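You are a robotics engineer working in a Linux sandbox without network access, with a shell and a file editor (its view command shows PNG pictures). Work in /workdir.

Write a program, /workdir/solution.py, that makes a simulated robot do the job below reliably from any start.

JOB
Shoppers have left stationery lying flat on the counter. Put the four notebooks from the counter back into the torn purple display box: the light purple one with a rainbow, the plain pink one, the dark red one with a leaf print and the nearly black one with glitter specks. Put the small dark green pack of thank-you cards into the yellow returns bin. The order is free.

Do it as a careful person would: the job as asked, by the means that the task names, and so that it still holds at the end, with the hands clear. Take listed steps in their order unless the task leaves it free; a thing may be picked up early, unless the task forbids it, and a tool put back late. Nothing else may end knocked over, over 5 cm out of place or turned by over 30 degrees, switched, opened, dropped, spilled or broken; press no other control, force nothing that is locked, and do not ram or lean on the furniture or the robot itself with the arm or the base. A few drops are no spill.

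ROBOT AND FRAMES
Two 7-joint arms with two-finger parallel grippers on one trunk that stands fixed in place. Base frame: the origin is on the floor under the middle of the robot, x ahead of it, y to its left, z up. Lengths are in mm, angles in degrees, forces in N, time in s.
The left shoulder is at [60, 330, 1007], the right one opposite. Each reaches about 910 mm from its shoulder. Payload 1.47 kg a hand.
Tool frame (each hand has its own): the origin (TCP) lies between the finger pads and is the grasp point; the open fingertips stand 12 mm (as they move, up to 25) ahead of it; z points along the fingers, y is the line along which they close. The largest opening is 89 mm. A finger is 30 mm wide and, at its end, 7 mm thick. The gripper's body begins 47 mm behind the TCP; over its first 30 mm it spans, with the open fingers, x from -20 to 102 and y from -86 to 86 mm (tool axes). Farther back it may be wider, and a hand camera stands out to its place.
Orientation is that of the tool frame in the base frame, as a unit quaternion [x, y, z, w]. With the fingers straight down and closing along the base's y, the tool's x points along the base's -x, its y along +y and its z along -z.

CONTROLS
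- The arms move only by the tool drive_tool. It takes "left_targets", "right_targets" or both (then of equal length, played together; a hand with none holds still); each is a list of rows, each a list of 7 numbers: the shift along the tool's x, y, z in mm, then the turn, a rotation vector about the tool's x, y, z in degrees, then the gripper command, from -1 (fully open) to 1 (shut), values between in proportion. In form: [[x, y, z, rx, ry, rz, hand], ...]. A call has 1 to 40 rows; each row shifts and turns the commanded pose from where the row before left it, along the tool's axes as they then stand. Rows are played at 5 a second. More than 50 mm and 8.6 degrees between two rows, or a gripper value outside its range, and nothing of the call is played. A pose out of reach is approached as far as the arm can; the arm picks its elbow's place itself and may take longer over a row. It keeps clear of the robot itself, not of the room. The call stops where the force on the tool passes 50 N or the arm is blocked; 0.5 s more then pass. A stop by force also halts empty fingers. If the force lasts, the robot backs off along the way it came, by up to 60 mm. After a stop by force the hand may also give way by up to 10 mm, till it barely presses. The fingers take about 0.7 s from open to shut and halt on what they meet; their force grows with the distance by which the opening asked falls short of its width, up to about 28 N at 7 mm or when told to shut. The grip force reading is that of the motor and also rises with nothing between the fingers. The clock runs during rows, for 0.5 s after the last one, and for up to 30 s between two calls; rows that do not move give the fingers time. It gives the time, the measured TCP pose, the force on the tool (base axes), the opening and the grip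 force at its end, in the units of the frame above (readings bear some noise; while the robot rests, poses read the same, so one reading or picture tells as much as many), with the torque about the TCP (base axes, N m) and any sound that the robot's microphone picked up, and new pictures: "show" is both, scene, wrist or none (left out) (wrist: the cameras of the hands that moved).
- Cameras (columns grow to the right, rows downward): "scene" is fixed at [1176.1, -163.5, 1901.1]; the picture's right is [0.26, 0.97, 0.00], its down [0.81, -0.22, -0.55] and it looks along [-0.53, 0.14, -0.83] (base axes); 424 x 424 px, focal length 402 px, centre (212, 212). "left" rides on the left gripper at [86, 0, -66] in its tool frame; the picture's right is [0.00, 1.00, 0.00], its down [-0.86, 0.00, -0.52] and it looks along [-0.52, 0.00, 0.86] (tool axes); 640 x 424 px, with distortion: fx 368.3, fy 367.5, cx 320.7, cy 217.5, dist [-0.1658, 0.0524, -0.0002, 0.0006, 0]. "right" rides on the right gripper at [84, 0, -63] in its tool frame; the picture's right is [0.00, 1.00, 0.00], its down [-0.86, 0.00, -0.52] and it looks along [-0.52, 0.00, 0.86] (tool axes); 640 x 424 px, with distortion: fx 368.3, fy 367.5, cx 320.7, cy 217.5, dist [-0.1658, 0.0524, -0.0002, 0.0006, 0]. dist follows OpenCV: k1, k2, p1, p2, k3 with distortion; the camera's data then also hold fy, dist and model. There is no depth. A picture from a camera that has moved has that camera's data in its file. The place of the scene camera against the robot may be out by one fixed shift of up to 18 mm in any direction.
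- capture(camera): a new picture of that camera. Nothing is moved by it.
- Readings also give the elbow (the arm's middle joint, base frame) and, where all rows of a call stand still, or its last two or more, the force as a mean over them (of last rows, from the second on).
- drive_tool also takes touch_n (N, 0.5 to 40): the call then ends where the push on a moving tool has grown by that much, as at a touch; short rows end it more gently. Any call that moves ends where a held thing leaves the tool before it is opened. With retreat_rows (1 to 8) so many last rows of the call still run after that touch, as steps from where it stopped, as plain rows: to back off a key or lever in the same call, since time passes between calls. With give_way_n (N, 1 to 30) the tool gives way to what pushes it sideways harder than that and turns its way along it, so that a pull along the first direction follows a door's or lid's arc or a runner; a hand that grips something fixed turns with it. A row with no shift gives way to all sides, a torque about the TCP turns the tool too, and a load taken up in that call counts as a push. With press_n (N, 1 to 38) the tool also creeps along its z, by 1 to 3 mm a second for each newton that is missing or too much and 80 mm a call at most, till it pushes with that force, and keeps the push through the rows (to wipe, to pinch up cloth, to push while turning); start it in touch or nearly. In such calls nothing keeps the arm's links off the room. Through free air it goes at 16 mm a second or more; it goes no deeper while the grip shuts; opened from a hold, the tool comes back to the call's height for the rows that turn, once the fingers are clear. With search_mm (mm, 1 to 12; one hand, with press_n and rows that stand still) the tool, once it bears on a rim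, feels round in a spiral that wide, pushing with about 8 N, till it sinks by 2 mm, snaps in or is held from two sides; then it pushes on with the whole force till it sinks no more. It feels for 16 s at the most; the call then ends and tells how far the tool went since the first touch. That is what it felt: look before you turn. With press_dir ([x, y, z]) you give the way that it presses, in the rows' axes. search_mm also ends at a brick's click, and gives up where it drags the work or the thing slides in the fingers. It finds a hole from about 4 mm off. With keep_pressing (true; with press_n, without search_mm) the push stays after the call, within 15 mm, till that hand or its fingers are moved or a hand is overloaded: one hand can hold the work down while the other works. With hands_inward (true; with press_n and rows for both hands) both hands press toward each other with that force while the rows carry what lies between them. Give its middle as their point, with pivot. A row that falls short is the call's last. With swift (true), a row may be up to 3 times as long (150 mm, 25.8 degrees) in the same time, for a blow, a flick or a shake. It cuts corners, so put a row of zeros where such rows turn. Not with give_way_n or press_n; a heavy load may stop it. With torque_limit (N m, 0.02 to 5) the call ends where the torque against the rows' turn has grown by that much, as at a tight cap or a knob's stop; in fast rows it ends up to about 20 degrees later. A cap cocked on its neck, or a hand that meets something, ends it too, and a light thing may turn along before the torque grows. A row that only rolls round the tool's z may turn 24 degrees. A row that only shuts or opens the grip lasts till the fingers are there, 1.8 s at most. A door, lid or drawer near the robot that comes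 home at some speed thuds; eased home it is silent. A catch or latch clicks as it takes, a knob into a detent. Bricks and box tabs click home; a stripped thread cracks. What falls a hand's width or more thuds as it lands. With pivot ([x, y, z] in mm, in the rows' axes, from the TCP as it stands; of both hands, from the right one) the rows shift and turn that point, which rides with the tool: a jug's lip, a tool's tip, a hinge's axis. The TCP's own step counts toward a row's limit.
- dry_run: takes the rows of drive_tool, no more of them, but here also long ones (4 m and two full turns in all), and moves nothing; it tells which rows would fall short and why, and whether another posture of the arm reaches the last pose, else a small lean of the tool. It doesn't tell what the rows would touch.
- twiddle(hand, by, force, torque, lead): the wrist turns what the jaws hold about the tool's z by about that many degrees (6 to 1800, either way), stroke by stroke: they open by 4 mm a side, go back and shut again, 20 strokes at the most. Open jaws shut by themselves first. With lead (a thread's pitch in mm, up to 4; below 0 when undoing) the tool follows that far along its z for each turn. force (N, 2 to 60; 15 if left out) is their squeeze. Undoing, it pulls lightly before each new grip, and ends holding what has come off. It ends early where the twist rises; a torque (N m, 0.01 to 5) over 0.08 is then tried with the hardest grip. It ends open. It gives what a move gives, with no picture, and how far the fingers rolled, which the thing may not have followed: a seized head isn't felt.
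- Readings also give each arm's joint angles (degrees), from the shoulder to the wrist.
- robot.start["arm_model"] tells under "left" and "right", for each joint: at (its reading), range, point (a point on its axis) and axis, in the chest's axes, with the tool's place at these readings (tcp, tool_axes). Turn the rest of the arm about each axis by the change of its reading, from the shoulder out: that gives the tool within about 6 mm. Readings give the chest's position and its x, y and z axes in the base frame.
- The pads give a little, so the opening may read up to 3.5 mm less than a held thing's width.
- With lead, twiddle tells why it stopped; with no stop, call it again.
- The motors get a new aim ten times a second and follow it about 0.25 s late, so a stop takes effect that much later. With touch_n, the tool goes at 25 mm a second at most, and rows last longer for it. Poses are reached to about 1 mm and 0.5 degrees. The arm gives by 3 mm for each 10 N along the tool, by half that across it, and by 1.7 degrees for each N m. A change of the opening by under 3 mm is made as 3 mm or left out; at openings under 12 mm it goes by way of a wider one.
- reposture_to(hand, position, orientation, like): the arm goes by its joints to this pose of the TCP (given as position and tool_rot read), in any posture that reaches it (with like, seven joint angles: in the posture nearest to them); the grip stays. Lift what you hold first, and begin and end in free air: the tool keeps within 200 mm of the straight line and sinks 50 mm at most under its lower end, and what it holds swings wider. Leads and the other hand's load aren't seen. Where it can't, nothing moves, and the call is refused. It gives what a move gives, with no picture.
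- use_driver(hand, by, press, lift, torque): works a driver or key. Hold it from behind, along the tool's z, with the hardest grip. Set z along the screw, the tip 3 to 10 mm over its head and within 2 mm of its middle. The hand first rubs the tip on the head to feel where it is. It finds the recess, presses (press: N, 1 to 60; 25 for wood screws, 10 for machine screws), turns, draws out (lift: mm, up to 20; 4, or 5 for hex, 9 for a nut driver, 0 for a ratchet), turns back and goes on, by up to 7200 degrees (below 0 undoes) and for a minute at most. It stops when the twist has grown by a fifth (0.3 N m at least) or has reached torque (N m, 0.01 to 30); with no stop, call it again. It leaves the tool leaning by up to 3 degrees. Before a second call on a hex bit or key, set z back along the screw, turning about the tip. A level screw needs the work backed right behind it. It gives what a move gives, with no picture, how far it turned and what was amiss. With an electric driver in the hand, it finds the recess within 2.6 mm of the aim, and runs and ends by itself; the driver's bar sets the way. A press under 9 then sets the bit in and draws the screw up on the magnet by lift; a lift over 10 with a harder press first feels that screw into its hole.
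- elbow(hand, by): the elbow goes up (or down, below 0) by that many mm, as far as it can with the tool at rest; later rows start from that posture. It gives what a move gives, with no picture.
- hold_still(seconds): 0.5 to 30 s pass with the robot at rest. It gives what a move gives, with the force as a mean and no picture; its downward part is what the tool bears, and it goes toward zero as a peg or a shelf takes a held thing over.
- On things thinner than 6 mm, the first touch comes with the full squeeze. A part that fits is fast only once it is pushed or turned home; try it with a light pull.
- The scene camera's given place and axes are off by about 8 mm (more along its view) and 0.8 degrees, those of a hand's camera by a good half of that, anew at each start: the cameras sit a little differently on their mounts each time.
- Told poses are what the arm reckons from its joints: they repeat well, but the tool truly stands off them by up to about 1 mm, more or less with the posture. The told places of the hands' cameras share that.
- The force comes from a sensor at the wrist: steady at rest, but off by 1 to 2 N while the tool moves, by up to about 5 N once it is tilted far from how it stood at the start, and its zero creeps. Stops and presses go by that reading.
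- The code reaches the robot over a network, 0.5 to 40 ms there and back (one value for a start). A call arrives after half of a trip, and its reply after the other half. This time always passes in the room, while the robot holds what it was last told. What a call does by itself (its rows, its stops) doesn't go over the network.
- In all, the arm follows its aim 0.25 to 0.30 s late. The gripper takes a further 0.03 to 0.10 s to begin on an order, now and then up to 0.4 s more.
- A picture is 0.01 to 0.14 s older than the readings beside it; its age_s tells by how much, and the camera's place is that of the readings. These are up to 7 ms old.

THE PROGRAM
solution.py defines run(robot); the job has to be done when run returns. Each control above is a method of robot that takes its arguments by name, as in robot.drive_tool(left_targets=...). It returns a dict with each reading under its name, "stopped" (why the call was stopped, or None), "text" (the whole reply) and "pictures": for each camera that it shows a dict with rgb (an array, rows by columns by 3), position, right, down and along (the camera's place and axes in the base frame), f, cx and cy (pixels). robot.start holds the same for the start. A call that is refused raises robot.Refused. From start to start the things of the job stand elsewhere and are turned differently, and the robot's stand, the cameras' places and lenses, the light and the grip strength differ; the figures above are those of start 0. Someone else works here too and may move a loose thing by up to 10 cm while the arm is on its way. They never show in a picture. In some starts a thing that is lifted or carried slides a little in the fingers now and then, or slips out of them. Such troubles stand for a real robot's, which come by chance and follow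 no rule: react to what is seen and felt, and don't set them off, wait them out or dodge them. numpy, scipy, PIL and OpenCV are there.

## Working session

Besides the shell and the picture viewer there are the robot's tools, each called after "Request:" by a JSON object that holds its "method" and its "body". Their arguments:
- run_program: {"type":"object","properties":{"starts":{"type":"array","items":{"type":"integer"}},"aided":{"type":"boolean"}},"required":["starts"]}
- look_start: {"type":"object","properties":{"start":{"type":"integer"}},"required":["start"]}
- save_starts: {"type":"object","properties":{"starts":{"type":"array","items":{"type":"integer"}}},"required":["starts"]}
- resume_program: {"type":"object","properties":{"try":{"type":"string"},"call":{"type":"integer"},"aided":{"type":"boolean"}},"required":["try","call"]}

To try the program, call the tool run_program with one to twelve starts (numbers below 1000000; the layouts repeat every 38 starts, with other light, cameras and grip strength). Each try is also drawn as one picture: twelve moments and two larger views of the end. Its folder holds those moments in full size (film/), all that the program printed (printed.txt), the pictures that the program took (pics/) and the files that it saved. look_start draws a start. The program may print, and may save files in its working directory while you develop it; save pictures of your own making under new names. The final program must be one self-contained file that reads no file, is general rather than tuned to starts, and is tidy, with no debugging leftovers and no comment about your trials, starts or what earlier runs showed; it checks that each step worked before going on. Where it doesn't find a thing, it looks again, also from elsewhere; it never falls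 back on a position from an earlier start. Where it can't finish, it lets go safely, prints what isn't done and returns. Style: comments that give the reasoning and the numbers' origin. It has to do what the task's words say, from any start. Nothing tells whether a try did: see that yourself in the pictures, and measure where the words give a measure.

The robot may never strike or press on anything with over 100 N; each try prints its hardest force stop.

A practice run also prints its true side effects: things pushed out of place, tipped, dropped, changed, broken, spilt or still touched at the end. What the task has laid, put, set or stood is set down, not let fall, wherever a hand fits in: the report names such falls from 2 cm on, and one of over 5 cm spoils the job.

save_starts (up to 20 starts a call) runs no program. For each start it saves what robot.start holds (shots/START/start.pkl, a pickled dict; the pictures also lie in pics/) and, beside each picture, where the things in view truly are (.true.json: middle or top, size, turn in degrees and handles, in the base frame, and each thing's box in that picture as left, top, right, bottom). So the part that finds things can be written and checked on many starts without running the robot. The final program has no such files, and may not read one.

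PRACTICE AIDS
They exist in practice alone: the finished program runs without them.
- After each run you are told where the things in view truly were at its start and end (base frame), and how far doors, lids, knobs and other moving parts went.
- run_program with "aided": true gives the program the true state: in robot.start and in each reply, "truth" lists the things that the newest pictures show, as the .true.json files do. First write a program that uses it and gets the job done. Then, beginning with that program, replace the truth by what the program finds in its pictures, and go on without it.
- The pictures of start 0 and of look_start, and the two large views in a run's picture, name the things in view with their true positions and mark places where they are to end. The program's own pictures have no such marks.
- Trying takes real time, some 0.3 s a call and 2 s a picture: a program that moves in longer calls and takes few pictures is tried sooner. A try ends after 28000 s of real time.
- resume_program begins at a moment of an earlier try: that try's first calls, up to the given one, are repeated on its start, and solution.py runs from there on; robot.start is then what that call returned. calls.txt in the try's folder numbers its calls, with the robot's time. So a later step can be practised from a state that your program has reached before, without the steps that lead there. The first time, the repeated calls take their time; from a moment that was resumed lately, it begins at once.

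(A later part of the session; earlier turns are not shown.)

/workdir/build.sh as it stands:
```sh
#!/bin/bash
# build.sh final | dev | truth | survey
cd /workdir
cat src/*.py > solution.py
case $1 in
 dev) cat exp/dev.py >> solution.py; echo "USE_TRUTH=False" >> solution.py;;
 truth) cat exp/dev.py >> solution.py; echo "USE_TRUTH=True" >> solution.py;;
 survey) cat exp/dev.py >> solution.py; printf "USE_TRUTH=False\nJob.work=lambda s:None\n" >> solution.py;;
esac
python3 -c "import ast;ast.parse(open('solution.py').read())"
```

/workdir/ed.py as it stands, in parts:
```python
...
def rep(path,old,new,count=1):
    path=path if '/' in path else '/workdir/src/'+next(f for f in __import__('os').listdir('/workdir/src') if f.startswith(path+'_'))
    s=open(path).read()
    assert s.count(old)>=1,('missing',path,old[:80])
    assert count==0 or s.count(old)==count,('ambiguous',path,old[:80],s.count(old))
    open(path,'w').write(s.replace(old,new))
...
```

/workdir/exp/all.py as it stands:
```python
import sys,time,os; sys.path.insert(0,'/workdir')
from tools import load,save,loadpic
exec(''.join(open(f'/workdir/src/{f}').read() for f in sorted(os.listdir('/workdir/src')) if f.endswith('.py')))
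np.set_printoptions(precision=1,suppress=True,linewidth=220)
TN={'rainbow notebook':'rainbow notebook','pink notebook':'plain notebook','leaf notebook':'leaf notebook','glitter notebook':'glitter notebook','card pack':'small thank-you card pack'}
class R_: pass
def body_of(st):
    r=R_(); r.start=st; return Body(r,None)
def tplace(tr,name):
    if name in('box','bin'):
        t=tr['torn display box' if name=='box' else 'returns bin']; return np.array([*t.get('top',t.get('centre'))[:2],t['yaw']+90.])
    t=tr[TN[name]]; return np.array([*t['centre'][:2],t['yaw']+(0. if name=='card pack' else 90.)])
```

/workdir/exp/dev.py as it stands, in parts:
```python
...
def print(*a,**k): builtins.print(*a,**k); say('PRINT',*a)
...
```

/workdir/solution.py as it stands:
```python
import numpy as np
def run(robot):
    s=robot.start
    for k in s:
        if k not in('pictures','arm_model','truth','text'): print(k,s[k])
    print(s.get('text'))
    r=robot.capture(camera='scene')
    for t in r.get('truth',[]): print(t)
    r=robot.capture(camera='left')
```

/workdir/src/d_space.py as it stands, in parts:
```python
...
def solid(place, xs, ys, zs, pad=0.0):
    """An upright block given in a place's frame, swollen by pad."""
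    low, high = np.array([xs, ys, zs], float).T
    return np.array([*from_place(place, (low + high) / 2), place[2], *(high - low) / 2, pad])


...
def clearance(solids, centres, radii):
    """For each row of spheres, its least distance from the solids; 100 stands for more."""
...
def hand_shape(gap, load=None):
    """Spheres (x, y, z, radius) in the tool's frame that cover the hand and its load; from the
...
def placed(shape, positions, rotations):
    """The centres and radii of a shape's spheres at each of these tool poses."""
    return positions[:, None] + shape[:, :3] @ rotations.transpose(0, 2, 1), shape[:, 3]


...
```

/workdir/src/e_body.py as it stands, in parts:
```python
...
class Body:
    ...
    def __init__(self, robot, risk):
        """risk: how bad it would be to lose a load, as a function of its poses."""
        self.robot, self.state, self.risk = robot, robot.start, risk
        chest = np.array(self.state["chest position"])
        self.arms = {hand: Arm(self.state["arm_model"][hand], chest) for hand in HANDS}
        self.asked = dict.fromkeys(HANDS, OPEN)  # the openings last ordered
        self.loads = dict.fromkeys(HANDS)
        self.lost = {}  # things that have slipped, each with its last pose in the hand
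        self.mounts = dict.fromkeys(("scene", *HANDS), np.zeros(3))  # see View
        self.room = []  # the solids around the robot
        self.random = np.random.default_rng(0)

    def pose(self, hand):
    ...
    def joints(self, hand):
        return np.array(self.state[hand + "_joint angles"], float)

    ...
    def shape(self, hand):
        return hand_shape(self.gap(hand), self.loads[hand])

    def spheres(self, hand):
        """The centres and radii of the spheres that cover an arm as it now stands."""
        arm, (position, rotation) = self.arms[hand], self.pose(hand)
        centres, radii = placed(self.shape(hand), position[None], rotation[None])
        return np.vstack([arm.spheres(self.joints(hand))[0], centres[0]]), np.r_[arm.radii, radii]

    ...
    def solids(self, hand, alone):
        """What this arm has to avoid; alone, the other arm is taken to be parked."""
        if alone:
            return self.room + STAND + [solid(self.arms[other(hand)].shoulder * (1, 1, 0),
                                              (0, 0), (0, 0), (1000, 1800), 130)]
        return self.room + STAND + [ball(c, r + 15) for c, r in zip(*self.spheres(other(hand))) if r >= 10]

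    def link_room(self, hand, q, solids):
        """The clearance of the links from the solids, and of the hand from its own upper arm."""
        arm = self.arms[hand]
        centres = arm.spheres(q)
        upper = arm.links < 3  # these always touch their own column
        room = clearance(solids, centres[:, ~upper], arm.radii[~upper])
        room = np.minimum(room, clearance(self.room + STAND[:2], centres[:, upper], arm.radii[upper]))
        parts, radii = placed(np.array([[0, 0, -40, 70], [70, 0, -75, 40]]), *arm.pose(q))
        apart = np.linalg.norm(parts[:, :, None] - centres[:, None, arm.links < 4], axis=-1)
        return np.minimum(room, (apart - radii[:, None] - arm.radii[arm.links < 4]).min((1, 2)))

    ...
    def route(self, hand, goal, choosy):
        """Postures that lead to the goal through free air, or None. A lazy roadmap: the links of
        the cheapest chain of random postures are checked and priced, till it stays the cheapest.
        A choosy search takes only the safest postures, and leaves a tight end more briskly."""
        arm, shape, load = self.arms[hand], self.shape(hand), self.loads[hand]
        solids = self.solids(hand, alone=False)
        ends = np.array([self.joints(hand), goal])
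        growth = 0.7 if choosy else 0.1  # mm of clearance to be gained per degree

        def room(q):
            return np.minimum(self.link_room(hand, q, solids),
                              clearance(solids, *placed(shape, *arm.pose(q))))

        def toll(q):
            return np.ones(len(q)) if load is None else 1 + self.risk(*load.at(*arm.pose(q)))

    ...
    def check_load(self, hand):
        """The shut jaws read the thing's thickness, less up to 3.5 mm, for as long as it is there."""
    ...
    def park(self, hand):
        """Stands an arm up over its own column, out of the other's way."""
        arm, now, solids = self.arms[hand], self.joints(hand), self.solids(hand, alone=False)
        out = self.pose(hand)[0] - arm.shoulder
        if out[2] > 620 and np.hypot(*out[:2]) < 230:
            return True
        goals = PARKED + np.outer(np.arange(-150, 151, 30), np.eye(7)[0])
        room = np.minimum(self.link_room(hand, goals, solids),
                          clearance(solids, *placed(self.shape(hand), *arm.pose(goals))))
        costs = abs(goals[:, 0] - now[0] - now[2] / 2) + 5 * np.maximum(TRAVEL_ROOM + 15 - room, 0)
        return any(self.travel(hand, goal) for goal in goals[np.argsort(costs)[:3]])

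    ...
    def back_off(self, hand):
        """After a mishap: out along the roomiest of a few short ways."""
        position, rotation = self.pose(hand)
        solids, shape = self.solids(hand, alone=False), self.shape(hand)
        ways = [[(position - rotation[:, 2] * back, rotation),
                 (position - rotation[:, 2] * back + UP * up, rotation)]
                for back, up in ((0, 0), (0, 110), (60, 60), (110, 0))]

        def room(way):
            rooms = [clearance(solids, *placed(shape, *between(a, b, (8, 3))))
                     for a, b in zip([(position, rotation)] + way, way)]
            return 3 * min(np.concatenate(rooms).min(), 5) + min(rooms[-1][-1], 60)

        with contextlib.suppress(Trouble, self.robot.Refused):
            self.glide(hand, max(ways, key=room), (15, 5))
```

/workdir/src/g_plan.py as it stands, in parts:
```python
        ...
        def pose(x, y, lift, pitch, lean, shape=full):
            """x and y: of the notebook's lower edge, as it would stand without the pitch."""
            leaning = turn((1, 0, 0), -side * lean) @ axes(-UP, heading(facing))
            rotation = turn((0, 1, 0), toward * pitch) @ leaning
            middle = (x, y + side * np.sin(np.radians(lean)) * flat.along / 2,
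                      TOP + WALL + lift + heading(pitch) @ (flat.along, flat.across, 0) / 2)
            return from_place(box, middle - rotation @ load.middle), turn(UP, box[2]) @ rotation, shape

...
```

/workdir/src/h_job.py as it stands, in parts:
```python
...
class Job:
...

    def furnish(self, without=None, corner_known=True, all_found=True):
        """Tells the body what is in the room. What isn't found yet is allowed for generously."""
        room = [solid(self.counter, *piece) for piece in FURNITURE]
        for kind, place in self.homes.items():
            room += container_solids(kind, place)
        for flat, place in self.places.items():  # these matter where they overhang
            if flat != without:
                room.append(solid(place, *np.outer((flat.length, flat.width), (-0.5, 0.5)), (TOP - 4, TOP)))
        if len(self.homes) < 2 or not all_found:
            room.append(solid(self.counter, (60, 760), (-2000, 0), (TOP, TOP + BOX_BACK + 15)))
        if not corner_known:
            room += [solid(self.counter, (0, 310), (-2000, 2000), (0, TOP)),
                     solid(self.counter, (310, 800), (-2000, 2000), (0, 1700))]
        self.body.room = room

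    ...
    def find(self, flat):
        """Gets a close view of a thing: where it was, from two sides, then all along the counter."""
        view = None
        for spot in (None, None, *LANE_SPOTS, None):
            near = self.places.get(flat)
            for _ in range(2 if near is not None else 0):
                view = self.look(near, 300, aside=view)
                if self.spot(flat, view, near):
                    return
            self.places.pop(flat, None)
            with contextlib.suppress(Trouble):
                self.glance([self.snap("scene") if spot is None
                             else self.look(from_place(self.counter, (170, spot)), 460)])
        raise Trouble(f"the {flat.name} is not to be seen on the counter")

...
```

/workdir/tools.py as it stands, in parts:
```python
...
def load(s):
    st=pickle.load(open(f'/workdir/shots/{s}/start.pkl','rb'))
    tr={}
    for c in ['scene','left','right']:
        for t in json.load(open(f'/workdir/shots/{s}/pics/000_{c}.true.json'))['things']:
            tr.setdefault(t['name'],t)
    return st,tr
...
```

Request:
{"method": "resume_program", "body": {"try": "032_start169", "call": 133, "aided": true}}

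```text
start 169: the program ran to its end; ended at 234 s after 2 calls; force stops 0; side effects: notebook on the floor; notebook was dropped, not set down; leaf notebook was let fall 85 cm into its place; picture: runs/034_start169/film.png
truly, at the start (base frame, mm): rainbow notebook middle [433.0, 66.0, 863.0], turned -64.0 degrees; torn display box top [566.0, 298.0, 863.0], turned -45.0 degrees; plain notebook middle [253.0, 214.0, 863.0], turned -123.0 degrees; leaf notebook middle [541.0, -60.0, 863.0], turned 143.0 degrees; glitter notebook middle [670.0, -193.0, 863.0], turned 34.0 degrees; small thank-you card pack middle [826.0, -305.0, 865.0], turned -1.0 degrees; returns bin middle [728.0, 106.0, 902.0], turned -45.0 degrees
truly, at the end (base frame, mm): rainbow notebook middle [626.0, 221.0, 936.0], turned -133.0 degrees; torn display box top [567.0, 297.0, 863.0], turned -45.0 degrees; plain notebook middle [632.0, 242.0, 936.0], turned 46.0 degrees; leaf notebook middle [437.0, -156.0, 660.0], turned 128.0 degrees; glitter notebook middle [670.0, -193.0, 863.0], turned 34.0 degrees; small thank-you card pack middle [826.0, -305.0, 865.0], turned -1.0 degrees; returns bin middle [728.0, 106.0, 902.0], turned -45.0 degrees; torn box flap middle [498.0, 216.0, 870.0], turned to -0.0 degrees (shut 88.0, open 0.0); price checker switch middle [826.0, -40.0, 899.0], turned to 12.0 degrees (shut -12.0, open 12.0); top stock chest drawer middle [568.0, 271.0, 744.0], slid to 0.0 (shut 0.0, open 615.0); torn display box middle [566.0, 296.0, 944.0], turned -45.0 degrees; void key middle [881.0, -95.0, 898.0], slid to -0.0 (shut 0.0, open 3.0)
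truly, parts that move: torn box flap turns from 88 (shut) to 0 (open) degrees: -0 at the start, -0 to -0 on the way, -0 at the end; price checker switch turns from -12 (shut) to 12 (open) degrees: 12 at the start, 12 to 12 on the way, 12 at the end; void key slides from 0 (shut) to 3 (open) mm: -0 at the start, -0 to -0 on the way, -0 at the end; top stock chest drawer slides from 0 (shut) to 615 (open) mm: 0 at the start, 0 to 0 on the way, 0 at the end
0.18, 0.08]
left_finger_gap: 88.9
left_grip_force: 0.0
left_joint angles: [76.7, 26.6, -9.6, 108.4, -63.5, 69.9, -112.8]
left_elbow: [108.7, 159.2, 1246.0]
right_position: [152.7, -169.8, 1724.6]
right_tool_rot: [0.602, 0.348, 0.623, -0.359]
right_force: [-0.4, 0.5, -0.4]
right_torque: [0.05, -0.02, -0.09]
right_finger_gap: 88.9
right_grip_force: 0.1
right_joint angles: [58.2, -27.9, -0.3, 45.7, 2.2, 70.2, -1.0]
right_elbow: [12.8, -406.9, 1290.9]
chest position: [-0.1, 0.0, 1007.0]
chest axes: [[1.0, 0.0, 0.0], [0.0, 1.0, 0.0], [0.0, 0.0, 1.0]]
{'name': 'rainbow notebook', 'centre': [626.0, 221.0, 936.0], 'size': [108.0, 152.0, 7.0], 'yaw': -133.0, 'tilt': 108, 'foot_top_z': [863.0, 1009.0]}
{'name': 'torn display box', 'top': [567.0, 297.0, 863.0], 'size': [226.0, 130.0], 'yaw': -45.0}
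{'name': 'plain notebook', 'centre': [632.0, 242.0, 936.0], 'size': [108.0, 152.0, 7.0], 'yaw': 46.0, 'tilt': 70, 'foot_top_z': [863.0, 1008.0]}
{'name': 'leaf notebook', 'centre': [441.0, -152.0, 697.0], 'size': [108.0, 152.0, 7.0], 'yaw': 116.0, 'tilt': 81, 'foot_top_z': [617.0, 778.0]}
{'name': 'glitter notebook', 'centre': [670.0, -193.0, 863.0], 'size': [108.0, 152.0, 7.0], 'yaw': 34.0, 'tilt': 0, 'foot_top_z': [860.0, 867.0]}
{'name': 'small thank-you card pack', 'centre': [826.0, -305.0, 865.0], 'size': [125.0, 105.0, 10.0], 'yaw': -1.0, 'tilt': 0, 'foot_top_z': [860.0, 869.0]}
{'name': 'returns bin', 'centre': [728.0, 106.0, 902.0], 'size': [170.0, 200.0, 85.0], 'yaw': -45.0, 'tilt': 0, 'foot_top_z': [860.0, 945.0]}
{'name': 'torn box flap', 'centre': [498.0, 216.0, 870.0], 'handles': [[477.0, 199.0, 868.0]], 'moves': 'turns', 'axis': [-0.74, 0.68, 0.0], 'pivot': [461.0, 291.0, 862.0], 'now': -0.0, 'shut_open': [88.0, 0.0]}
{'name': 'price checker switch', 'centre': [826.0, -40.0, 899.0], 'handles': [[834.0, -47.0, 901.0], [820.0, -34.0, 905.0]], 'moves': 'turns', 'axis': [0.71, 0.71, 0.0], 'pivot': [826.0, -40.0, 897.0], 'now': 12.0, 'shut_open': [-12.0, 12.0]}
{'name': 'top stock chest drawer', 'centre': [568.0, 271.0, 744.0], 'handles': [[348.0, 51.0, 761.0]], 'moves': 'slides', 'axis': [-0.71, -0.71, 0.0], 'now': 0.0, 'shut_open': [0.0, 615.0]}
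{'name': 'torn display box', 'centre': [566.0, 296.0, 944.0], 'size': [258.0, 158.0, 168.0], 'yaw': -45.0, 'tilt': 0, 'foot_top_z': [860.0, 1028.0]}
{'name': 'void key', 'centre': [881.0, -95.0, 898.0], 'handles': [[881.0, -95.0, 902.0]], 'moves': 'slides', 'axis': [0.0, 0.0, -1.0], 'now': -0.0, 'shut_open': [0.0, 3.0]}
```

Request:
{"method": "resume_program", "body": {"try": "032_start169", "call": 134, "aided": true}}

```text
start 169: the program ran to its end; ended at 236 s after 2 calls; force stops 0; side effects: notebook on the floor; notebook was dropped, not set down; leaf notebook was let fall 85 cm into its place; picture: runs/035_start169/film.png
truly, at the start (base frame, mm): rainbow notebook middle [433.0, 66.0, 863.0], turned -64.0 degrees; torn display box top [566.0, 298.0, 863.0], turned -45.0 degrees; plain notebook middle [253.0, 214.0, 863.0], turned -123.0 degrees; leaf notebook middle [541.0, -60.0, 863.0], turned 143.0 degrees; glitter notebook middle [670.0, -193.0, 863.0], turned 34.0 degrees; small thank-you card pack middle [826.0, -305.0, 865.0], turned -1.0 degrees; returns bin middle [728.0, 106.0, 902.0], turned -45.0 degrees
truly, at the end (base frame, mm): rainbow notebook middle [626.0, 221.0, 936.0], turned -133.0 degrees; torn display box top [567.0, 297.0, 863.0], turned -45.0 degrees; plain notebook middle [632.0, 242.0, 936.0], turned 46.0 degrees; glitter notebook middle [670.0, -193.0, 863.0], turned 34.0 degrees; small thank-you card pack middle [826.0, -305.0, 865.0], turned -1.0 degrees; returns bin middle [728.0, 106.0, 902.0], turned -45.0 degrees; torn box flap middle [498.0, 216.0, 870.0], turned to -0.0 degrees (shut 88.0, open 0.0); price checker switch middle [826.0, -40.0, 899.0], turned to 12.0 degrees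 (shut -12.0, open 12.0)
truly, parts that move: torn box flap turns from 88 (shut) to 0 (open) degrees: -0 at the start, -0 to -0 on the way, -0 at the end; price checker switch turns from -12 (shut) to 12 (open) degrees: 12 at the start, 12 to 12 on the way, 12 at the end; void key slides from 0 (shut) to 3 (open) mm: -0 at the start, -0 to -0 on the way, -0 at the end; top stock chest drawer slides from 0 (shut) to 615 (open) mm: 0 at the start, 0 to 0 on the way, 0 at the end
ool_rot [0.602, 0.348, 0.623, -0.359]
right_force [-0.1, 0.1, -0.2]
right_torque [0.02, 0.0, -0.02]
right_finger_gap 88.9
right_grip_force 0.1
right_joint angles [58.2, -27.9, -0.3, 45.7, 2.2, 70.2, -1.0]
right_elbow [12.8, -406.9, 1290.9]
chest position [-0.1, 0.0, 1007.0]
chest axes [[1.0, 0.0, 0.0], [0.0, 1.0, 0.0], [0.0, 0.0, 1.0]]
heard thud, thud
clock: 235.5
left_position: [387.7, -108.7, 939.3]
left_tool_rot: [0.503, 0.498, 0.497, 0.502]
left_force: [0.4, -0.4, 1.0]
left_torque: [-0.02, 0.2, 0.02]
left_finger_gap: 88.9
left_grip_force: 0.0
left_joint angles: [111.1, 27.2, -35.7, 125.7, -92.5, 70.4, -119.5]
left_elbow: [26.7, 159.2, 1248.0]
right_position: [152.5, -169.9, 1724.6]
right_tool_rot: [0.602, 0.348, 0.623, -0.359]
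right_force: [-0.1, 0.1, -0.2]
right_torque: [0.02, 0.0, -0.02]
right_finger_gap: 88.9
right_grip_force: 0.1
right_joint angles: [58.2, -27.9, -0.3, 45.7, 2.2, 70.2, -1.0]
right_elbow: [12.8, -406.9, 1290.9]
chest position: [-0.1, 0.0, 1007.0]
chest axes: [[1.0, 0.0, 0.0], [0.0, 1.0, 0.0], [0.0, 0.0, 1.0]]
heard: thud, thud
{'name': 'rainbow notebook', 'centre': [626.0, 221.0, 936.0], 'size': [108.0, 152.0, 7.0], 'yaw': -133.0, 'tilt': 108, 'foot_top_z': [863.0, 1009.0]}
{'name': 'torn display box', 'top': [567.0, 297.0, 863.0], 'size': [226.0, 130.0], 'yaw': -45.0}
{'name': 'plain notebook', 'centre': [632.0, 242.0, 936.0], 'size': [108.0, 152.0, 7.0], 'yaw': 46.0, 'tilt': 70, 'foot_top_z': [863.0, 1008.0]}
{'name': 'leaf notebook', 'centre': [383.0, -215.0, 3.0], 'size': [108.0, 152.0, 7.0], 'yaw': -163.0, 'tilt': 180, 'foot_top_z': [0.0, 7.0]}
{'name': 'glitter notebook', 'centre': [670.0, -193.0, 863.0], 'size': [108.0, 152.0, 7.0], 'yaw': 34.0, 'tilt': 0, 'foot_top_z': [860.0, 867.0]}
{'name': 'small thank-you card pack', 'centre': [826.0, -305.0, 865.0], 'size': [125.0, 105.0, 10.0], 'yaw': -1.0, 'tilt': 0, 'foot_top_z': [860.0, 869.0]}
{'name': 'returns bin', 'centre': [728.0, 106.0, 902.0], 'size': [170.0, 200.0, 85.0], 'yaw': -45.0, 'tilt': 0, 'foot_top_z': [860.0, 945.0]}
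{'name': 'torn box flap', 'centre': [498.0, 216.0, 870.0], 'handles': [[477.0, 199.0, 868.0]], 'moves': 'turns', 'axis': [-0.74, 0.68, 0.0], 'pivot': [461.0, 291.0, 862.0], 'now': -0.0, 'shut_open': [88.0, 0.0]}
{'name': 'price checker switch', 'centre': [826.0, -40.0, 899.0], 'handles': [[834.0, -47.0, 901.0], [820.0, -34.0, 905.0]], 'moves': 'turns', 'axis': [0.71, 0.71, 0.0], 'pivot': [826.0, -40.0, 897.0], 'now': 12.0, 'shut_open': [-12.0, 12.0]}
```

```bash
cd /workdir && head -8 runs/034_start169/printed.txt; ./build.sh final; cat src/d_space.py; python3 - <<'E'
import pickle,glob,numpy as np
import solution as S
st=pickle.load(open('shots/17/start.pkl','rb')) if glob.glob('shots/17/start.pkl') else pickle.load(open(glob.glob('shots/*/start.pkl')[0],'rb'))
arm=S.Arm(st['arm_model']['left'],np.array(st['chest position']))
a=np.array([24.7, 25.6, 27.1, 72.8, -11.7, 84.3, -129.6]);b=np.array([76.7, 26.6, -9.6, 108.4, -63.5, 69.9, -112.8])
q=np.linspace(a,b,11)
p,r=arm.pose(q)
nb=[S.solid(np.array([506,-79,0]),(-76,76),(-54,54),(860,867))]
print(np.round(p)); print(S.clearance(nb,*S.placed(S.hand_shape(S.OPEN),p,r)).round())
print(S.clearance(nb,arm.spheres(q),arm.radii).round())
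E
```

```text
stopped None
clock 234.1
left_position [433.4, -81.2, 899.6]
left_tool_rot [0.281, 0.812, 0.358, 0.366]
left_force [0.5, -0.5, 0.8]
left_torque [-0.02, 0.18, 0.08]
left_finger_gap 88.9
left_grip_force 0.0
# ------------------------------------------------------------------------------------- space

ORIGIN = np.zeros(3)


def solid(place, xs, ys, zs, pad=0.0):
    """An upright block given in a place's frame, swollen by pad."""
    low, high = np.array([xs, ys, zs], float).T
    return np.array([*from_place(place, (low + high) / 2), place[2], *(high - low) / 2, pad])


def ball(centre, radius):
    return np.array([*centre, 0, 0, 0, 0, radius])


# The robot's stand: base plate, camera mast and the two arms' columns.
STAND = [solid(ORIGIN, (-130, 160), (-455, 455), (680, 740)),
         solid(ORIGIN, (-100, -100), (0, 0), (740, 1900), 30),
         solid(ORIGIN, (60, 60), (330, 330), (740, 960), 62),
         solid(ORIGIN, (60, 60), (-330, -330), (740, 960), 62)]

# What stands fixed on and around the counter, in the counter's frame, measured from pictures.
FURNITURE = (((0, 760), (-2000, 0), (0, TOP), 0),  # the counter itself
             ((-22, 0), (-2000, 0), (0, 800), 0),  # drawer handles
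             ((265, 570), (-865, -620), (TOP, 918), 3),  # price checker, less the rim next to the bin
             ((525, 660), (-860, -600), (915, 1160), 15),  # its display
             ((355, 545), (-1050, -910), (TOP, 965), 10),  # printer
             (*TRAY, 3),
             ((325, 800), (10, 1200), (0, 1700), 15),  # shelves beside the counter
             ((190, 800), (10, 1200), (0, 680), 15),  # their deeper lower boards
             ((630, 800), (-2000, 0), (1060, 1700), 15))  # pegboard with hooks


def container_solids(kind, place, pad=2.0):
    """The walls of the box or the bin, and the box's flap; pad allows for the error of its place."""
    if kind == "bin":
        x, y, high = BIN_X, BIN_Y, (TOP, TOP + BIN_BACK)
        return ([solid(place, (s * x, s * x), (-y, y), high, pad + 1) for s in (-0.985, 0.985)]
                + [solid(place, (-x, x), (s * y, s * y), high, pad + 1) for s in (-0.985, 0.985)])
    x, y = BOX_X - 1, BOX_Y - 1
    parts = [((x, x), (-y, y), BOX_BACK), ((-FLAP_REACH, -x), (-BOX_GAP, BOX_GAP), FLAP_HIGH),
             ((-x, -x), (BOX_GAP, y), BOX_FRONT), ((-x, -x), (-y, -BOX_GAP), BOX_FRONT)]
    for side in (-y, y):  # the sloping side walls, in two steps
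        parts += [((-x, 20), (side, side), (BOX_FRONT + BOX_BACK) / 2 + 3),
                  ((20, x), (side, side), BOX_BACK)]
    return [solid(place, xs, ys, (TOP, TOP + high), pad + 1) for xs, ys, high in parts]


def clearance(solids, centres, radii):
    """For each row of spheres, its least distance from the solids; 100 stands for more."""
    least = np.full(len(centres), 100.0)
    low, high = centres.min((0, 1)), centres.max((0, 1))
    for block in solids:
        reach = np.hypot(*block[4:6]), np.hypot(*block[4:6]), block[6]
        apart = np.maximum(low - block[:3], block[:3] - high) - reach
        if apart.max() < 100 + block[7] + radii.max():
            out = abs(into_place(block[[0, 1, 3]], centres) - UP * block[2]) - block[4:7]
            distance = np.linalg.norm(np.maximum(out, 0), axis=-1) + np.minimum(out.max(-1), 0)
            least = np.minimum(least, (distance - radii).min(-1) - block[7])
    return least


def fingertip(gap):
    """How far the fingertips stand ahead of the TCP: the fingers swing forward as they shut."""
    return np.interp(gap, (0, 20, 40, 67, 89), (24.4, 24, 22.5, 19.3, 12))


@dataclass(frozen=True)
class Load:
    """A flat thing in the jaws; it lies in the tool's x-z plane."""
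    flat: Flat
    depth: float  # how far the fingertips reach over it
    aside: float = 0.0  # the x of its middle

    @property
    def ahead(self):
        """From the TCP to its free edge."""
        return fingertip(self.flat.thick) - self.depth + self.flat.along

    @property
    def middle(self):
        return np.array([self.aside, 0, self.ahead - self.flat.along / 2])

    @property
    def foot(self):
        """The middle of its free edge."""
        return np.array([self.aside, 0, self.ahead])

    def at(self, position, rotation):
        """Its own pose, for a pose of the tool."""
        return position + rotation @ self.middle, rotation


def hand_shape(gap, load=None):
    """Spheres (x, y, z, radius) in the tool's frame that cover the hand and its load; from the
    gripper's data and from pictures of it at several openings."""
    tip = fingertip(gap)
    knuckle = np.interp(gap, (6, 40, 89), (55, 68, 86)), np.interp(gap, (6, 40, 89), (-41, -48, -66))
    finger = [(x, gap / 2 + 3.5, tip - 4, 4) for x in (-10, 0, 10)]
    for x in (-8, 8):
        finger += [(x, gap / 2 + 6.5, tip - back, 7) for back in (16, 28, 40)]
        link = np.linspace((gap / 2 + 12, tip - 46), (knuckle[0] - 9, knuckle[1] - 4), 3)
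        finger += [(x, y, z, 10) for y, z in (*link, ((knuckle[0] + 32) / 2, knuckle[1] - 16))]
    shape = finger + [(x, -y, z, r) for x, y, z, r in finger]
    shape += [(0, y, -70, 24) for y in (-27, 0, 27)]  # body
    shape += [(0, y, z, 36) for y in (-15, 15) for z in (-100, -130)]
    shape += [(78, 0, -72, 30), (46, 0, -88, 26)]  # camera and its bracket
    if load is not None:
        r = load.flat.thick / 2 + 0.5
        side, front, back = load.flat.across / 2 - r, load.ahead - r, load.ahead - load.flat.along + r
        xs = load.aside + np.linspace(-side, side, 9)
        shape += [(x, 0, z, r) for x in xs[::4] for z in np.linspace(back, front, 12)]
        shape += [(x, 0, z, r) for x in xs[1:-1] for z in (back, front)]
    return np.array(shape, float)


def placed(shape, positions, rotations):
    """The centres and radii of a shape's spheres at each of these tool poses."""
    return positions[:, None] + shape[:, :3] @ rotations.transpose(0, 2, 1), shape[:, 3]


def between(start, end, pace):
    """Poses from just after start to end, no more than pace (mm, degrees) apart."""
    twist = Rotation.from_matrix(start[1].T @ end[1]).as_rotvec(degrees=True)
    count = max(1, np.linalg.norm(end[0] - start[0]) / pace[0], np.linalg.norm(twist) / pace[1])
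    shares = np.linspace(0, 1, int(np.ceil(count)) + 1)[1:, None]
    return (start[0] + shares * (end[0] - start[0]),
            start[1] @ Rotation.from_rotvec(shares * twist, degrees=True).as_matrix())


[[ 485.  -80. 1045.]
 [ 480.  -79. 1017.]
 [ 475.  -77.  992.]
 [ 470.  -76.  972.]
 [ 466.  -74.  954.]
 [ 461.  -73.  940.]
 [ 457.  -72.  928.]
 [ 452.  -73.  919.]
 [ 447.  -75.  911.]
 [ 440.  -78.  905.]
 [ 433.  -82.  900.]]
[100. 100. 100.  76.  54.  36.  21.   8.  -2.  -6.  -6.]
[100. 100. 100. 100. 100. 100. 100. 100. 100. 100. 100.]
```

View /workdir/runs/034_start169/film.png

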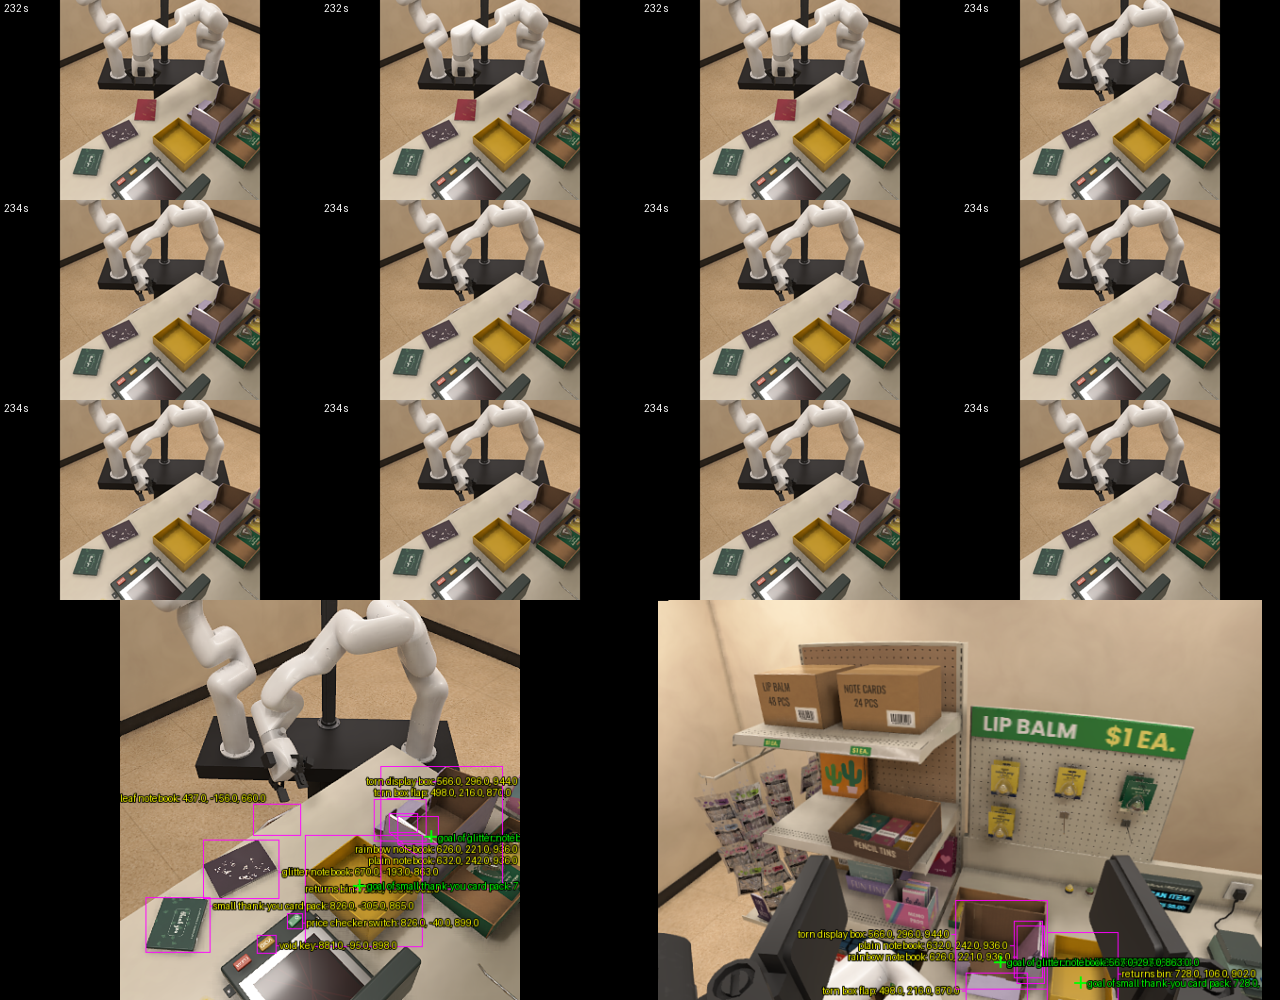

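```bash
cd /workdir && cp -r src src_bak4 && cat ed.py && python3 - <<'E'
from ed import *
rep('e','''        self.room = []  # the solids around the robot
''','''        self.room = []  # the solids around the robot
        self.target = []  # and that of the thing worked on, which only a step's own moves may touch
''')
rep('e','''    def link_room(self, hand, q, solids):''','''    def obstacles(self, hand):
        """What this arm has to avoid between steps."""
        return self.solids(hand, alone=False) + self.target

    def link_room(self, hand, q, solids):''')
rep('e','''        solids = self.solids(hand, alone=False)
        ends = np.array([self.joints(hand), goal])
''','''        solids, ends = self.obstacles(hand), np.array([self.joints(hand), goal])
''')
rep('e','''arm, now, solids = self.arms[hand], self.joints(hand), self.solids(hand, alone=False)''','''arm, now, solids = self.arms[hand], self.joints(hand), self.obstacles(hand)''')
rep('e','''        solids, shape = self.solids(hand, alone=False), self.shape(hand)''','''        solids, shape = self.obstacles(hand), self.shape(hand)''')
rep('h','''    def furnish(self, without=None, corner_known=True, all_found=True):
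        """Tells the body what is in the room. What isn't found yet is allowed for generously."""
        room = [solid(self.counter, *piece) for piece in FURNITURE]
''','''    def furnish(self, target=None, corner_known=True, all_found=True):
        """Tells the body what is in the room. What isn't found yet is allowed for generously."""
        room, self.body.target = [solid(self.counter, *piece) for piece in FURNITURE], []
''')
rep('h','''        for flat, place in self.places.items():  # these matter where they overhang
            if flat != without:
                room.append(solid(place, *np.outer((flat.length, flat.width), (-0.5, 0.5)), (TOP - 4, TOP)))
''','''        for flat, place in self.places.items():  # these matter where they overhang
            outline = np.outer((flat.length, flat.width), (-0.5, 0.5))
            if flat == target:
                self.body.target = [solid(place, *outline, (TOP, TOP + flat.thick), 8)]
            else:
                room.append(solid(place, *outline, (TOP - 4, TOP)))
''')
rep('h','''        self.places.pop(flat, None)
        body.lost.pop(flat, None)
        body.check_load(hand)
''','''        self.places.pop(flat, None)
        body.lost.pop(flat, None)
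        self.furnish()
        body.check_load(hand)
''')
E
grep -n "furnish" src/*.py exp/*.py; cat src/g_plan.py
```

```text
# tiny exact-replace helper: from ed import rep
def rep(path,old,new,count=1):
    path=path if '/' in path else '/workdir/src/'+next(f for f in __import__('os').listdir('/workdir/src') if f.startswith(path+'_'))
    s=open(path).read()
    assert s.count(old)>=1,('missing',path,old[:80])
    assert count==0 or s.count(old)==count,('ambiguous',path,old[:80],s.count(old))
    open(path,'w').write(s.replace(old,new))
def between(path,start,end,new):
    path=path if '/' in path else '/workdir/src/'+next(f for f in __import__('os').listdir('/workdir/src') if f.startswith(path+'_'))
    s=open(path).read(); assert s.count(start)==1,(start,s.count(start)); i=s.index(start); j=len(s) if end is None else s.index(end,i+1)
    open(path,'w').write(s[:i]+new+s[j:])
src/h_job.py:32:    def furnish(self, target=None, corner_known=True, all_found=True):
src/h_job.py:100:            self.furnish(corner_known=False)
src/h_job.py:122:                    self.furnish()
src/h_job.py:141:        self.furnish(flat)
src/h_job.py:348:        self.furnish()
src/h_job.py:456:        self.furnish(flat)
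src/h_job.py:482:        self.furnish(all_found=False)
src/h_job.py:491:        self.furnish()
src/h_job.py:505:        self.furnish()
src/h_job.py:524:            self.furnish()
exp/d1.py:4:    job=Job(M); job.counter=M.C; job.homes=dict(M.homes); job.places={}; job.furnish()
exp/d2.py:18:    job=Job(M); job.counter=M.C; job.homes=dict(M.homes); job.places={}; job.furnish()
exp/d3.py:16:    job=Job(M); job.counter=M.C; job.homes=dict(M.homes); job.places={}; job.furnish()
exp/d4.py:4:    job=Job(M); job.counter=M.C; job.homes=dict(M.homes); job.places=dict(M.pl); job.furnish()
exp/d4.py:8:        job.furnish(f); job.stations={}
exp/p16.py:6:    f=FLATS[0]; j.places={FLATS[1]:np.array([238.3,-85.4,171.6]),f:np.array([201.5,-238.8,118.5])}; j.feet={1:63,-1:63}; j.furnish(f)
exp/x1.py:9:    job=Job(robot); b=job.body; job.counter=e['counter']; job.homes=e['homes']; job.furnish(); job.feet={1:63,-1:63}
exp/x2.py:9:    job=Job(robot); b=job.body; job.counter=e['counter']; job.homes=e['homes']; job.furnish(); job.feet={1:63,-1:63}
exp/x4.py:7:    job=Job(robot); b=job.body; job.counter=e['counter']; job.homes=e['homes']; job.furnish(); job.feet={1:63,-1:63}
exp/x5.py:7:    job=Job(robot); b=job.body; job.counter=e['counter']; job.homes=e['homes']; job.furnish(); job.feet={1:47,-1:63}
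exp/x6.py:7:    job=Job(robot); b=job.body; job.counter=e['counter']; job.homes=e['homes']; job.furnish()
# ------------------------------------------------------------------------------------- moves

CAMERA, CAMERA_TILT = np.array([85.0, 0, -65]), 31.0  # on the hand, from the robot's data
PINCH_GAP = 40.0  # leaves 15 mm above and below the thing as the fingers go round it
EDGE_ROOM = 7.0  # between the lower fingertip and the counter's front
PINCH_DEPTH = {"box": (22, 32, 32), "bin": (17, 23, 28)}  # least, planned and most
FINGER_HALF, TIP_HALF = 15.0, 12.0  # half the width of a finger, and of its very end
CIRCLE, SLIDE_PER_DEGREE = 10.0, 2.4  # see circles
RELEASE_GAP, LAY_GAP = 16.0, 32.0
SAG = 34.0  # a load may have slid by the whole depth of the pinch, so it is felt down from that high
LEAN = 6.0  # a 7 by 152 mm notebook tips over from 2.6 degrees on, so it surely falls to the wall
FIRST_FOOT, NEXT_FOOT = 47.0, 16.0  # from a side wall, and from notebook to notebook: room for a finger


def look_moves(hand, shoulder, shape, point, distance, facing, avoid):
    """Poses from which the hand's camera looks at a point, the more steeply the better; or
    aslant, and facing about the given way. avoid: a place of the camera to keep well away from."""
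    out = bearing(point - shoulder)
    slants = ([(out, tilt, 3 * tilt) for tilt in (0, 20, 40, 55)] if facing is None
              else [(facing + off, tilt, 3 * abs(off) - tilt) for off in (0, -30, 30) for tilt in (25, 42)])
    for (way, tilt, cost), spin, farther in itertools.product(slants, range(0, 360, 45), (0, 120)):
        along = turn(heading(way - 90), tilt) @ -UP
        rotation = axes(along, heading(out + spin)) @ turn((0, 1, 0), CAMERA_TILT)
        eye = point - along * (distance + farther)
        if avoid is None or np.linalg.norm(eye - avoid) > 130:
            yield Move(hand, [(eye - rotation @ CAMERA, rotation, shape)], cost + farther / 2)


def holds(flat, twist):
    """Where the two fingertips may press: (spot on the cover, direction of the line between them,
    cost). For a twist, spread across one end is best: pressed in the middle, a thing grips the
    counter at all four corners, with more leverage than the fingers have."""
    ends = [((s * (flat.length / 2 - 19), 0), 90, 0) for s in (1, -1)]
    sides = [((0, s * (flat.width / 2 - 19)), 0, 10 + twist / 3) for s in (1, -1)]
    middle = [((0, 0), line, 10 + twist / 2) for line in range(0, 180, 30)]
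    return ends + sides + middle


def stroke_moves(hand, shoulder, flat, counter, start, end):
    """Ways to press a thing's cover and slide it from start to end (in the counter's frame). The
    fingers are fully open, where they are stiffest."""
    twist = abs(end[2] - start[2])
    places = np.linspace(start, end, int(max(np.hypot(*(end - start)[:2]) / 40, twist / 8)) + 2)
    places = [combine(counter, place) for place in places]
    shape = hand_shape(OPEN)
    shape[shape[:, 2] < -20, 3] += CIRCLE * (circles(start, end) > 0)
    for spot, line, cost in holds(flat, twist):
        tips = np.array(spot) + np.outer((-1, 1), heading(line)[:2]) * (OPEN / 2 + 3.5)
        tips = into_place(counter, [from_place(place, tips) for place in places])
        inside = np.minimum(tips[..., 0], -tips[..., 1])
        if inside.min() < -4 or inside.mean(1).min() < 18:  # past an edge they would tip it up
            continue
        for flip, tilt in itertools.product((0, 180), (0, 18, -18, 33, -33, 46, -46)):
            own = axes(-UP, heading(line + flip + 90)) @ turn((0, 1, 0), tilt)
            # A tilted fingertip bears on its corner, which lies lower than its middle.
            height = TOP + flat.thick + TIP_HALF * abs(np.sin(np.radians(tilt)))
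            rotations = [turn(UP, place[2]) @ own for place in places]
            steps = [(from_place(place, (*spot, height)) - r[:, 2] * fingertip(OPEN), r, shape)
                     for place, r in zip(places, rotations)]
            (first, r0, _), (last, r1, _) = steps[0], steps[-1]
            out = (first - shoulder)[:2]
            if r0[:2, 2] @ unit(out) < -0.05 and np.hypot(*out) > 400:
                continue  # far out, only a lean toward the shoulder helps
            # Before and after, the hand stands back so that its camera sees the whole cover.
            before, after = (np.array([*place[:2], TOP]) + rotation @ (20, 0, -185)
                             for place, rotation in ((places[0], r0), (places[-1], r1)))
            yield Move(hand, [(before, r0, shape), (first + UP * 36, r0, shape), *steps,
                              (last + UP * 36, r1, shape), (after, r1, shape)],
                       cost + 2.5 * abs(tilt), (start, end))


def circles(start, end):
    """A thing that is sliding anyway turns with little torque. Where a stroke is too short for
    its twist, the fingers go round in so many small circles meanwhile."""
    wanted = SLIDE_PER_DEGREE * abs(end[2] - start[2]) - np.hypot(*(end - start)[:2])
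    return int(np.ceil(wanted / (2 * np.pi * CIRCLE))) if wanted > 12 else 0


def circling(poses, count):
    """The poses of a stroke with that many circles laid over them."""
    if not count:
        return poses
    shares = np.linspace(0, 1, 8 * count + 3)
    ticks = np.linspace(0, 1, len(poses))
    positions = interp1d(ticks, [pose[0] for pose in poses], axis=0)(shares)
    rotations = Slerp(ticks, Rotation.from_matrix([pose[1] for pose in poses]))(shares).as_matrix()
    positions[1:-1] += [CIRCLE * heading(45 * i) for i in range(8 * count + 1)]
    return list(zip(positions, rotations))


def most_aside(flat, slant):
    """A thing that lies aslant overhangs more toward one corner, so the pinch may shift that way."""
    return (flat.across / 2 - FINGER_HALF - 5) * min(1, abs(slant) / 40)


def pinch_inset(flat, slant, depth, aside):
    """How far inside the edge a thing's middle may lie for the lower finger to pass that edge."""
    c, s = abs(heading(slant)[:2])
    return (flat.along / 2 - depth) * c + (aside - FINGER_HALF) * s - EDGE_ROOM


def pinch_moves(hand, flat, counter, place):
    """Ways to pinch and lift a thing that lies at this place (in the counter's frame), if it
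    overhangs far enough: as deep as planned, and as near the middle as that allows."""
    slant = wrap(place[2] + flat.pinch_yaw, 180)
    least, planned, most = PINCH_DEPTH[flat.home]
    grips = [(depth, aside) for depth in np.arange(least, most + 1)
             for aside in np.linspace(0, most_aside(flat, slant), 8)
             if pinch_inset(flat, slant, depth, aside) >= place[0] - 0.01]
    if abs(slant) > 68 or not grips:
        return
    depth, aside = max(grips, key=lambda grip: 10 * min(grip[0], planned) + grip[0] / 2 - grip[1])
    ahead = heading(counter[2] + slant)
    for side in (1, -1):
        load = Load(flat, depth, -aside * side * np.sign(slant))
        rotation = axes(ahead, heading(counter[2] + slant + 90 * side))
        grasp = from_place(counter, (*place[:2], TOP + flat.thick / 2 + 0.5)) - rotation @ load.middle
        empty, full = hand_shape(PINCH_GAP), hand_shape(flat.thick, load)
        inward = heading(counter[2])
        yield Move(hand, [(grasp + shift, rotation, shape) for shift, shape in (
            (UP * 75 - ahead * 48, empty), (-ahead * 48, empty), (-ahead * 3, empty),
            (UP * 20, hand_shape(flat.thick)), (UP * 55 + inward * 12, full),
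            (UP * 80 + inward * 55, full))], 0.0, (load, grasp))


def upright_moves(hand, flat, middle, own):
    """Ways to pinch a thing that stands on its edge, from above; the steps are those of any pinch."""
    load = Load(flat, PINCH_DEPTH[flat.home][0] + 4)
    empty, full = hand_shape(PINCH_GAP), hand_shape(flat.thick, load)
    for rotation in (own, own @ turn(UP, 180)):
        grasp, out = middle - rotation @ load.middle, -rotation[:, 2]
        yield Move(hand, [(grasp + shift, rotation, shape) for shift, shape in (
            (out * 60 + UP * 50, empty), (out * 50, empty), (out * 3, empty),
            (UP * 20, hand_shape(flat.thick)), (UP * 35, hand_shape(flat.thick)),
            (UP * 55, full))], 0.0, (load, grasp))


def stand_moves(hand, shoulder, load, box, feet):
    """Ways to stand a notebook in the box, leaning toward a side wall. It comes in through the
    torn front or from above, if need be tilted in its own plane for reach. feet: per side, how
    far from that wall the next one can stand."""
    flat = load.flat
    full, empty = hand_shape(flat.thick, load), hand_shape(RELEASE_GAP)
    toward = np.sign(into_place(box, shoulder)[0])
    for side, spare, facing, tilt in itertools.product((1, -1), (0, 7), (0, 180), (0, 15, 30, 45)):
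        foot = side * (BOX_Y - WALL - feet[side] - spare)

        def pose(x, y, lift, pitch, lean, shape=full):
            """x and y: of the notebook's lower edge, as it would stand without the pitch."""
            leaning = turn((1, 0, 0), -side * lean) @ axes(-UP, heading(facing))
            rotation = turn((0, 1, 0), toward * pitch) @ leaning
            middle = (x, y + side * np.sin(np.radians(lean)) * flat.along / 2,
                      TOP + WALL + lift + heading(pitch) @ (flat.along, flat.across, 0) / 2)
            return from_place(box, middle - rotation @ load.middle), turn(UP, box[2]) @ rotation, shape

        down = [pose(0, foot, SAG, 0, LEAN), pose(0, foot, 2, 0, LEAN), pose(0, foot, 45, 0, LEAN, empty),
                pose(toward * 40, foot / 2, 80, tilt / 2, 0, empty)]
        ways = [([pose(-205, 0, 50, tilt, 0), pose(-160, 0, lift, tilt, 0), pose(-15, 0, lift, tilt / 2, 0),
                  pose(0, 0, SAG + 5, 0, 0)], cost)
                for lift, cost in ((FLAP_HIGH + SAG + 30, 0), (FLAP_HIGH + SAG, 60))]  # over the flap
        ways.append(([pose(toward * tilt * 1.5, foot / 2, 200, tilt, 0),  # over the walls
                      pose(toward * tilt / 3, foot / 2, 110, tilt / 1.5, 0),
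                      pose(0, foot / 2, SAG + 10, tilt / 6, 0)], 100))
        for way, cost in ways:
            yield Move(hand, way + down, cost + 3 * tilt + 7 * (feet[side] + 3 * spare - FIRST_FOOT),
                       (side, feet[side] + spare))


def pitched(ahead, angle, side):
    """The fingers pointing ahead and down by angle, closing up and down, the camera to one side."""
    return axes(turn(np.cross(UP, ahead), angle) @ ahead, turn(UP, side) @ ahead)


def lay_moves(hand, load, bin_):
    """Ways to set the pack's free edge down by one wall of the bin, with the hand as flat as the
    opposite wall allows. Lengthwise there is more room to let the held edge down afterwards."""
    flat = load.flat
    full = hand_shape(flat.thick, load)
    for yaw in range(0, 360, 10):
        c, s = abs(heading(yaw)[:2])
        spare = (np.array([BIN_X, BIN_Y]) - WALL - 7
                 - flat.along / 2 * np.array([c, s]) - flat.across / 2 * np.array([s, c]))
        middle = np.minimum(60 * np.array([c, s]), spare) * np.sign(heading(yaw)[:2])
        ahead = heading(bin_[2] + yaw)
        foot = from_place(bin_, (*middle, TOP + WALL + 3)) + ahead * flat.along / 2
        for side, pitch in itertools.product((90, -90), (42, 46, 51, 57)):
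            steps = []
            for back, up, flatter in ((45, 125, 10), (18, 70, 3), (0, SAG * 0.7, 0), (0, 3, 0)):
                rotation = pitched(ahead, pitch - flatter, side)
                steps.append((foot - ahead * back + UP * up - rotation @ load.foot, rotation, full))
            cost = 12 * abs(pitch - 46) + 100 * (s > c) + 14 * (11 - min(spare.min(), 11))
            yield Move(hand, steps, cost, (ahead, side))


def release_moves(hand, pose, load, ahead, side):
    """Ways for the lower finger to let the pack's held edge down and get out from under it. The
    cost follows the height from which that edge is left to drop."""
    along, shape = load.flat.along, hand_shape(LAY_GAP)
    foot = pose[0] + pose[1][:, 2] * load.ahead
    pitch = np.degrees(np.arcsin(-pose[1][2, 2]))

    def step(back, up, angle):
        rotation = pitched(ahead, angle, side)
        lower = rotation[:, 1] * -np.sign(rotation[:2, 1] @ ahead[:2]) * LAY_GAP / 2
        return foot - ahead * back + UP * up - lower - rotation[:, 2] * fingertip(LAY_GAP), rotation, shape

    for steep, back, up in itertools.product((82, 72, 62, 52), (108, 100, 90, 78), (10, 22, 36, 50)):
        drop = max(up, np.sqrt(max(along ** 2 - back ** 2, 0)))
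        yield Move(hand, [(*pose, shape), step(back * 0.75, (up + 45) / 2, (pitch + 2 * steep) / 3),
                          step(back, up, steep), step(back + 6, up + 45, steep),
                          step(back + 25, 125, (pitch + steep) / 2 - 8)], 30 * drop + 5 * up, LAY_GAP)
    # Where there is no room or reach for that, the fingers just part and draw back.
    shape = hand_shape(RELEASE_GAP)
    yield Move(hand, [(pose[0] - pose[1][:, 2] * back + UP * up, pose[1], shape)
                      for back, up in ((0, 0), (28, 0), (75, 30))], 3000, RELEASE_GAP)
```

```bash
cd /workdir && ./build.sh final && (OMP_NUM_THREADS=1 timeout 550 python3 exp/mock.py 17 4 28 > tmp/m1.txt 2>&1 & OMP_NUM_THREADS=1 timeout 550 python3 exp/mock.py 13 33 19 > tmp/m2.txt 2>&1; wait); tail -n 12 tmp/m1.txt tmp/m2.txt | cut -c1-220
```

```text
==> tmp/m1.txt <==
17 done 5 {'begin': 27, 'route_t': 10.2, 'slide': 10, 'pinch': 5, 'stand': 4, 'carry': ['82/128/153/0.2/0', '79/151/75/0.9/0', '84/187/231/1.4/6', '89/138/132/0.4/0', '75/161/108/1.9/0'], 'lay': 1} clock 333 calls 174 cp
4 done 5 {'begin': 28, 'route_t': 13.2, 'slide': 10, 'pinch': 5, 'stand': 4, 'carry': ['75/170/108/0.9/0', '82/176/141/0.5/0', '81/129/138/0.2/0', '87/165/141/1.3/2', '80/192/222/1.5/3'], 'lay': 1, 'noroute': 1} clock 33
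28 done 5 {'begin': 25, 'route_t': 7.0, 'slide': 7, 'pinch': 5, 'stand': 4, 'carry': ['79/278/111/3.1/1', '79/290/174/3.0/2', '87/388/156/1.6/0', '74/161/102/1.1/0', '73/361/168/2.0/1'], 'lay': 1} clock 306 calls 164 cpu

==> tmp/m2.txt <==
13 done 5 {'begin': 26, 'route_t': 78.3, 'slide': 8, 'pinch': 5, 'stand': 4, 'carry': ['88/148/126/1.2/4', '91/139/75/0.4/0', '86/290/207/3.4/4', '83/140/183/0.1/1', '75/161/63/1.5/0'], 'noroute': 10, 'lay': 1} clock 332
33 done 5 {'begin': 26, 'route_t': 13.6, 'slide': 8, 'pinch': 5, 'stand': 4, 'carry': ['90/420/144/2.5/1', '34/315/138/2.4/1', '88/434/141/1.7/0', '90/328/132/2.6/1', '88/207/234/1.5/0'], 'lay': 1, 'noroute': 2} clock 31
19 done 5 {'begin': 27, 'route_t': 7.7, 'slide': 9, 'pinch': 5, 'stand': 4, 'carry': ['81/129/96/0.1/0', '87/129/93/0.1/0', '83/136/111/0.4/0', '87/129/87/0.1/0', '78/217/234/1.2/1'], 'lay': 1, 'noroute': 1} clock 321 ca
```

```bash
cd /workdir && python3 - <<'E'
import cv2,numpy as np,glob
ims=[]
for s in (161,162,163):
    f=sorted(glob.glob(f'runs/032_start{s}/pics/*_left.png')+glob.glob(f'runs/032_start{s}/pics/*_right.png'))[-1]
    a=cv2.imread(f); b=cv2.imread(sorted(glob.glob(f'runs/032_start{s}/pics/*_scene.png'))[-1])
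    ims.append(np.hstack([b,a]))
cv2.imwrite('tmp/a.png',np.vstack(ims))
E
```

```text
(no output)
```

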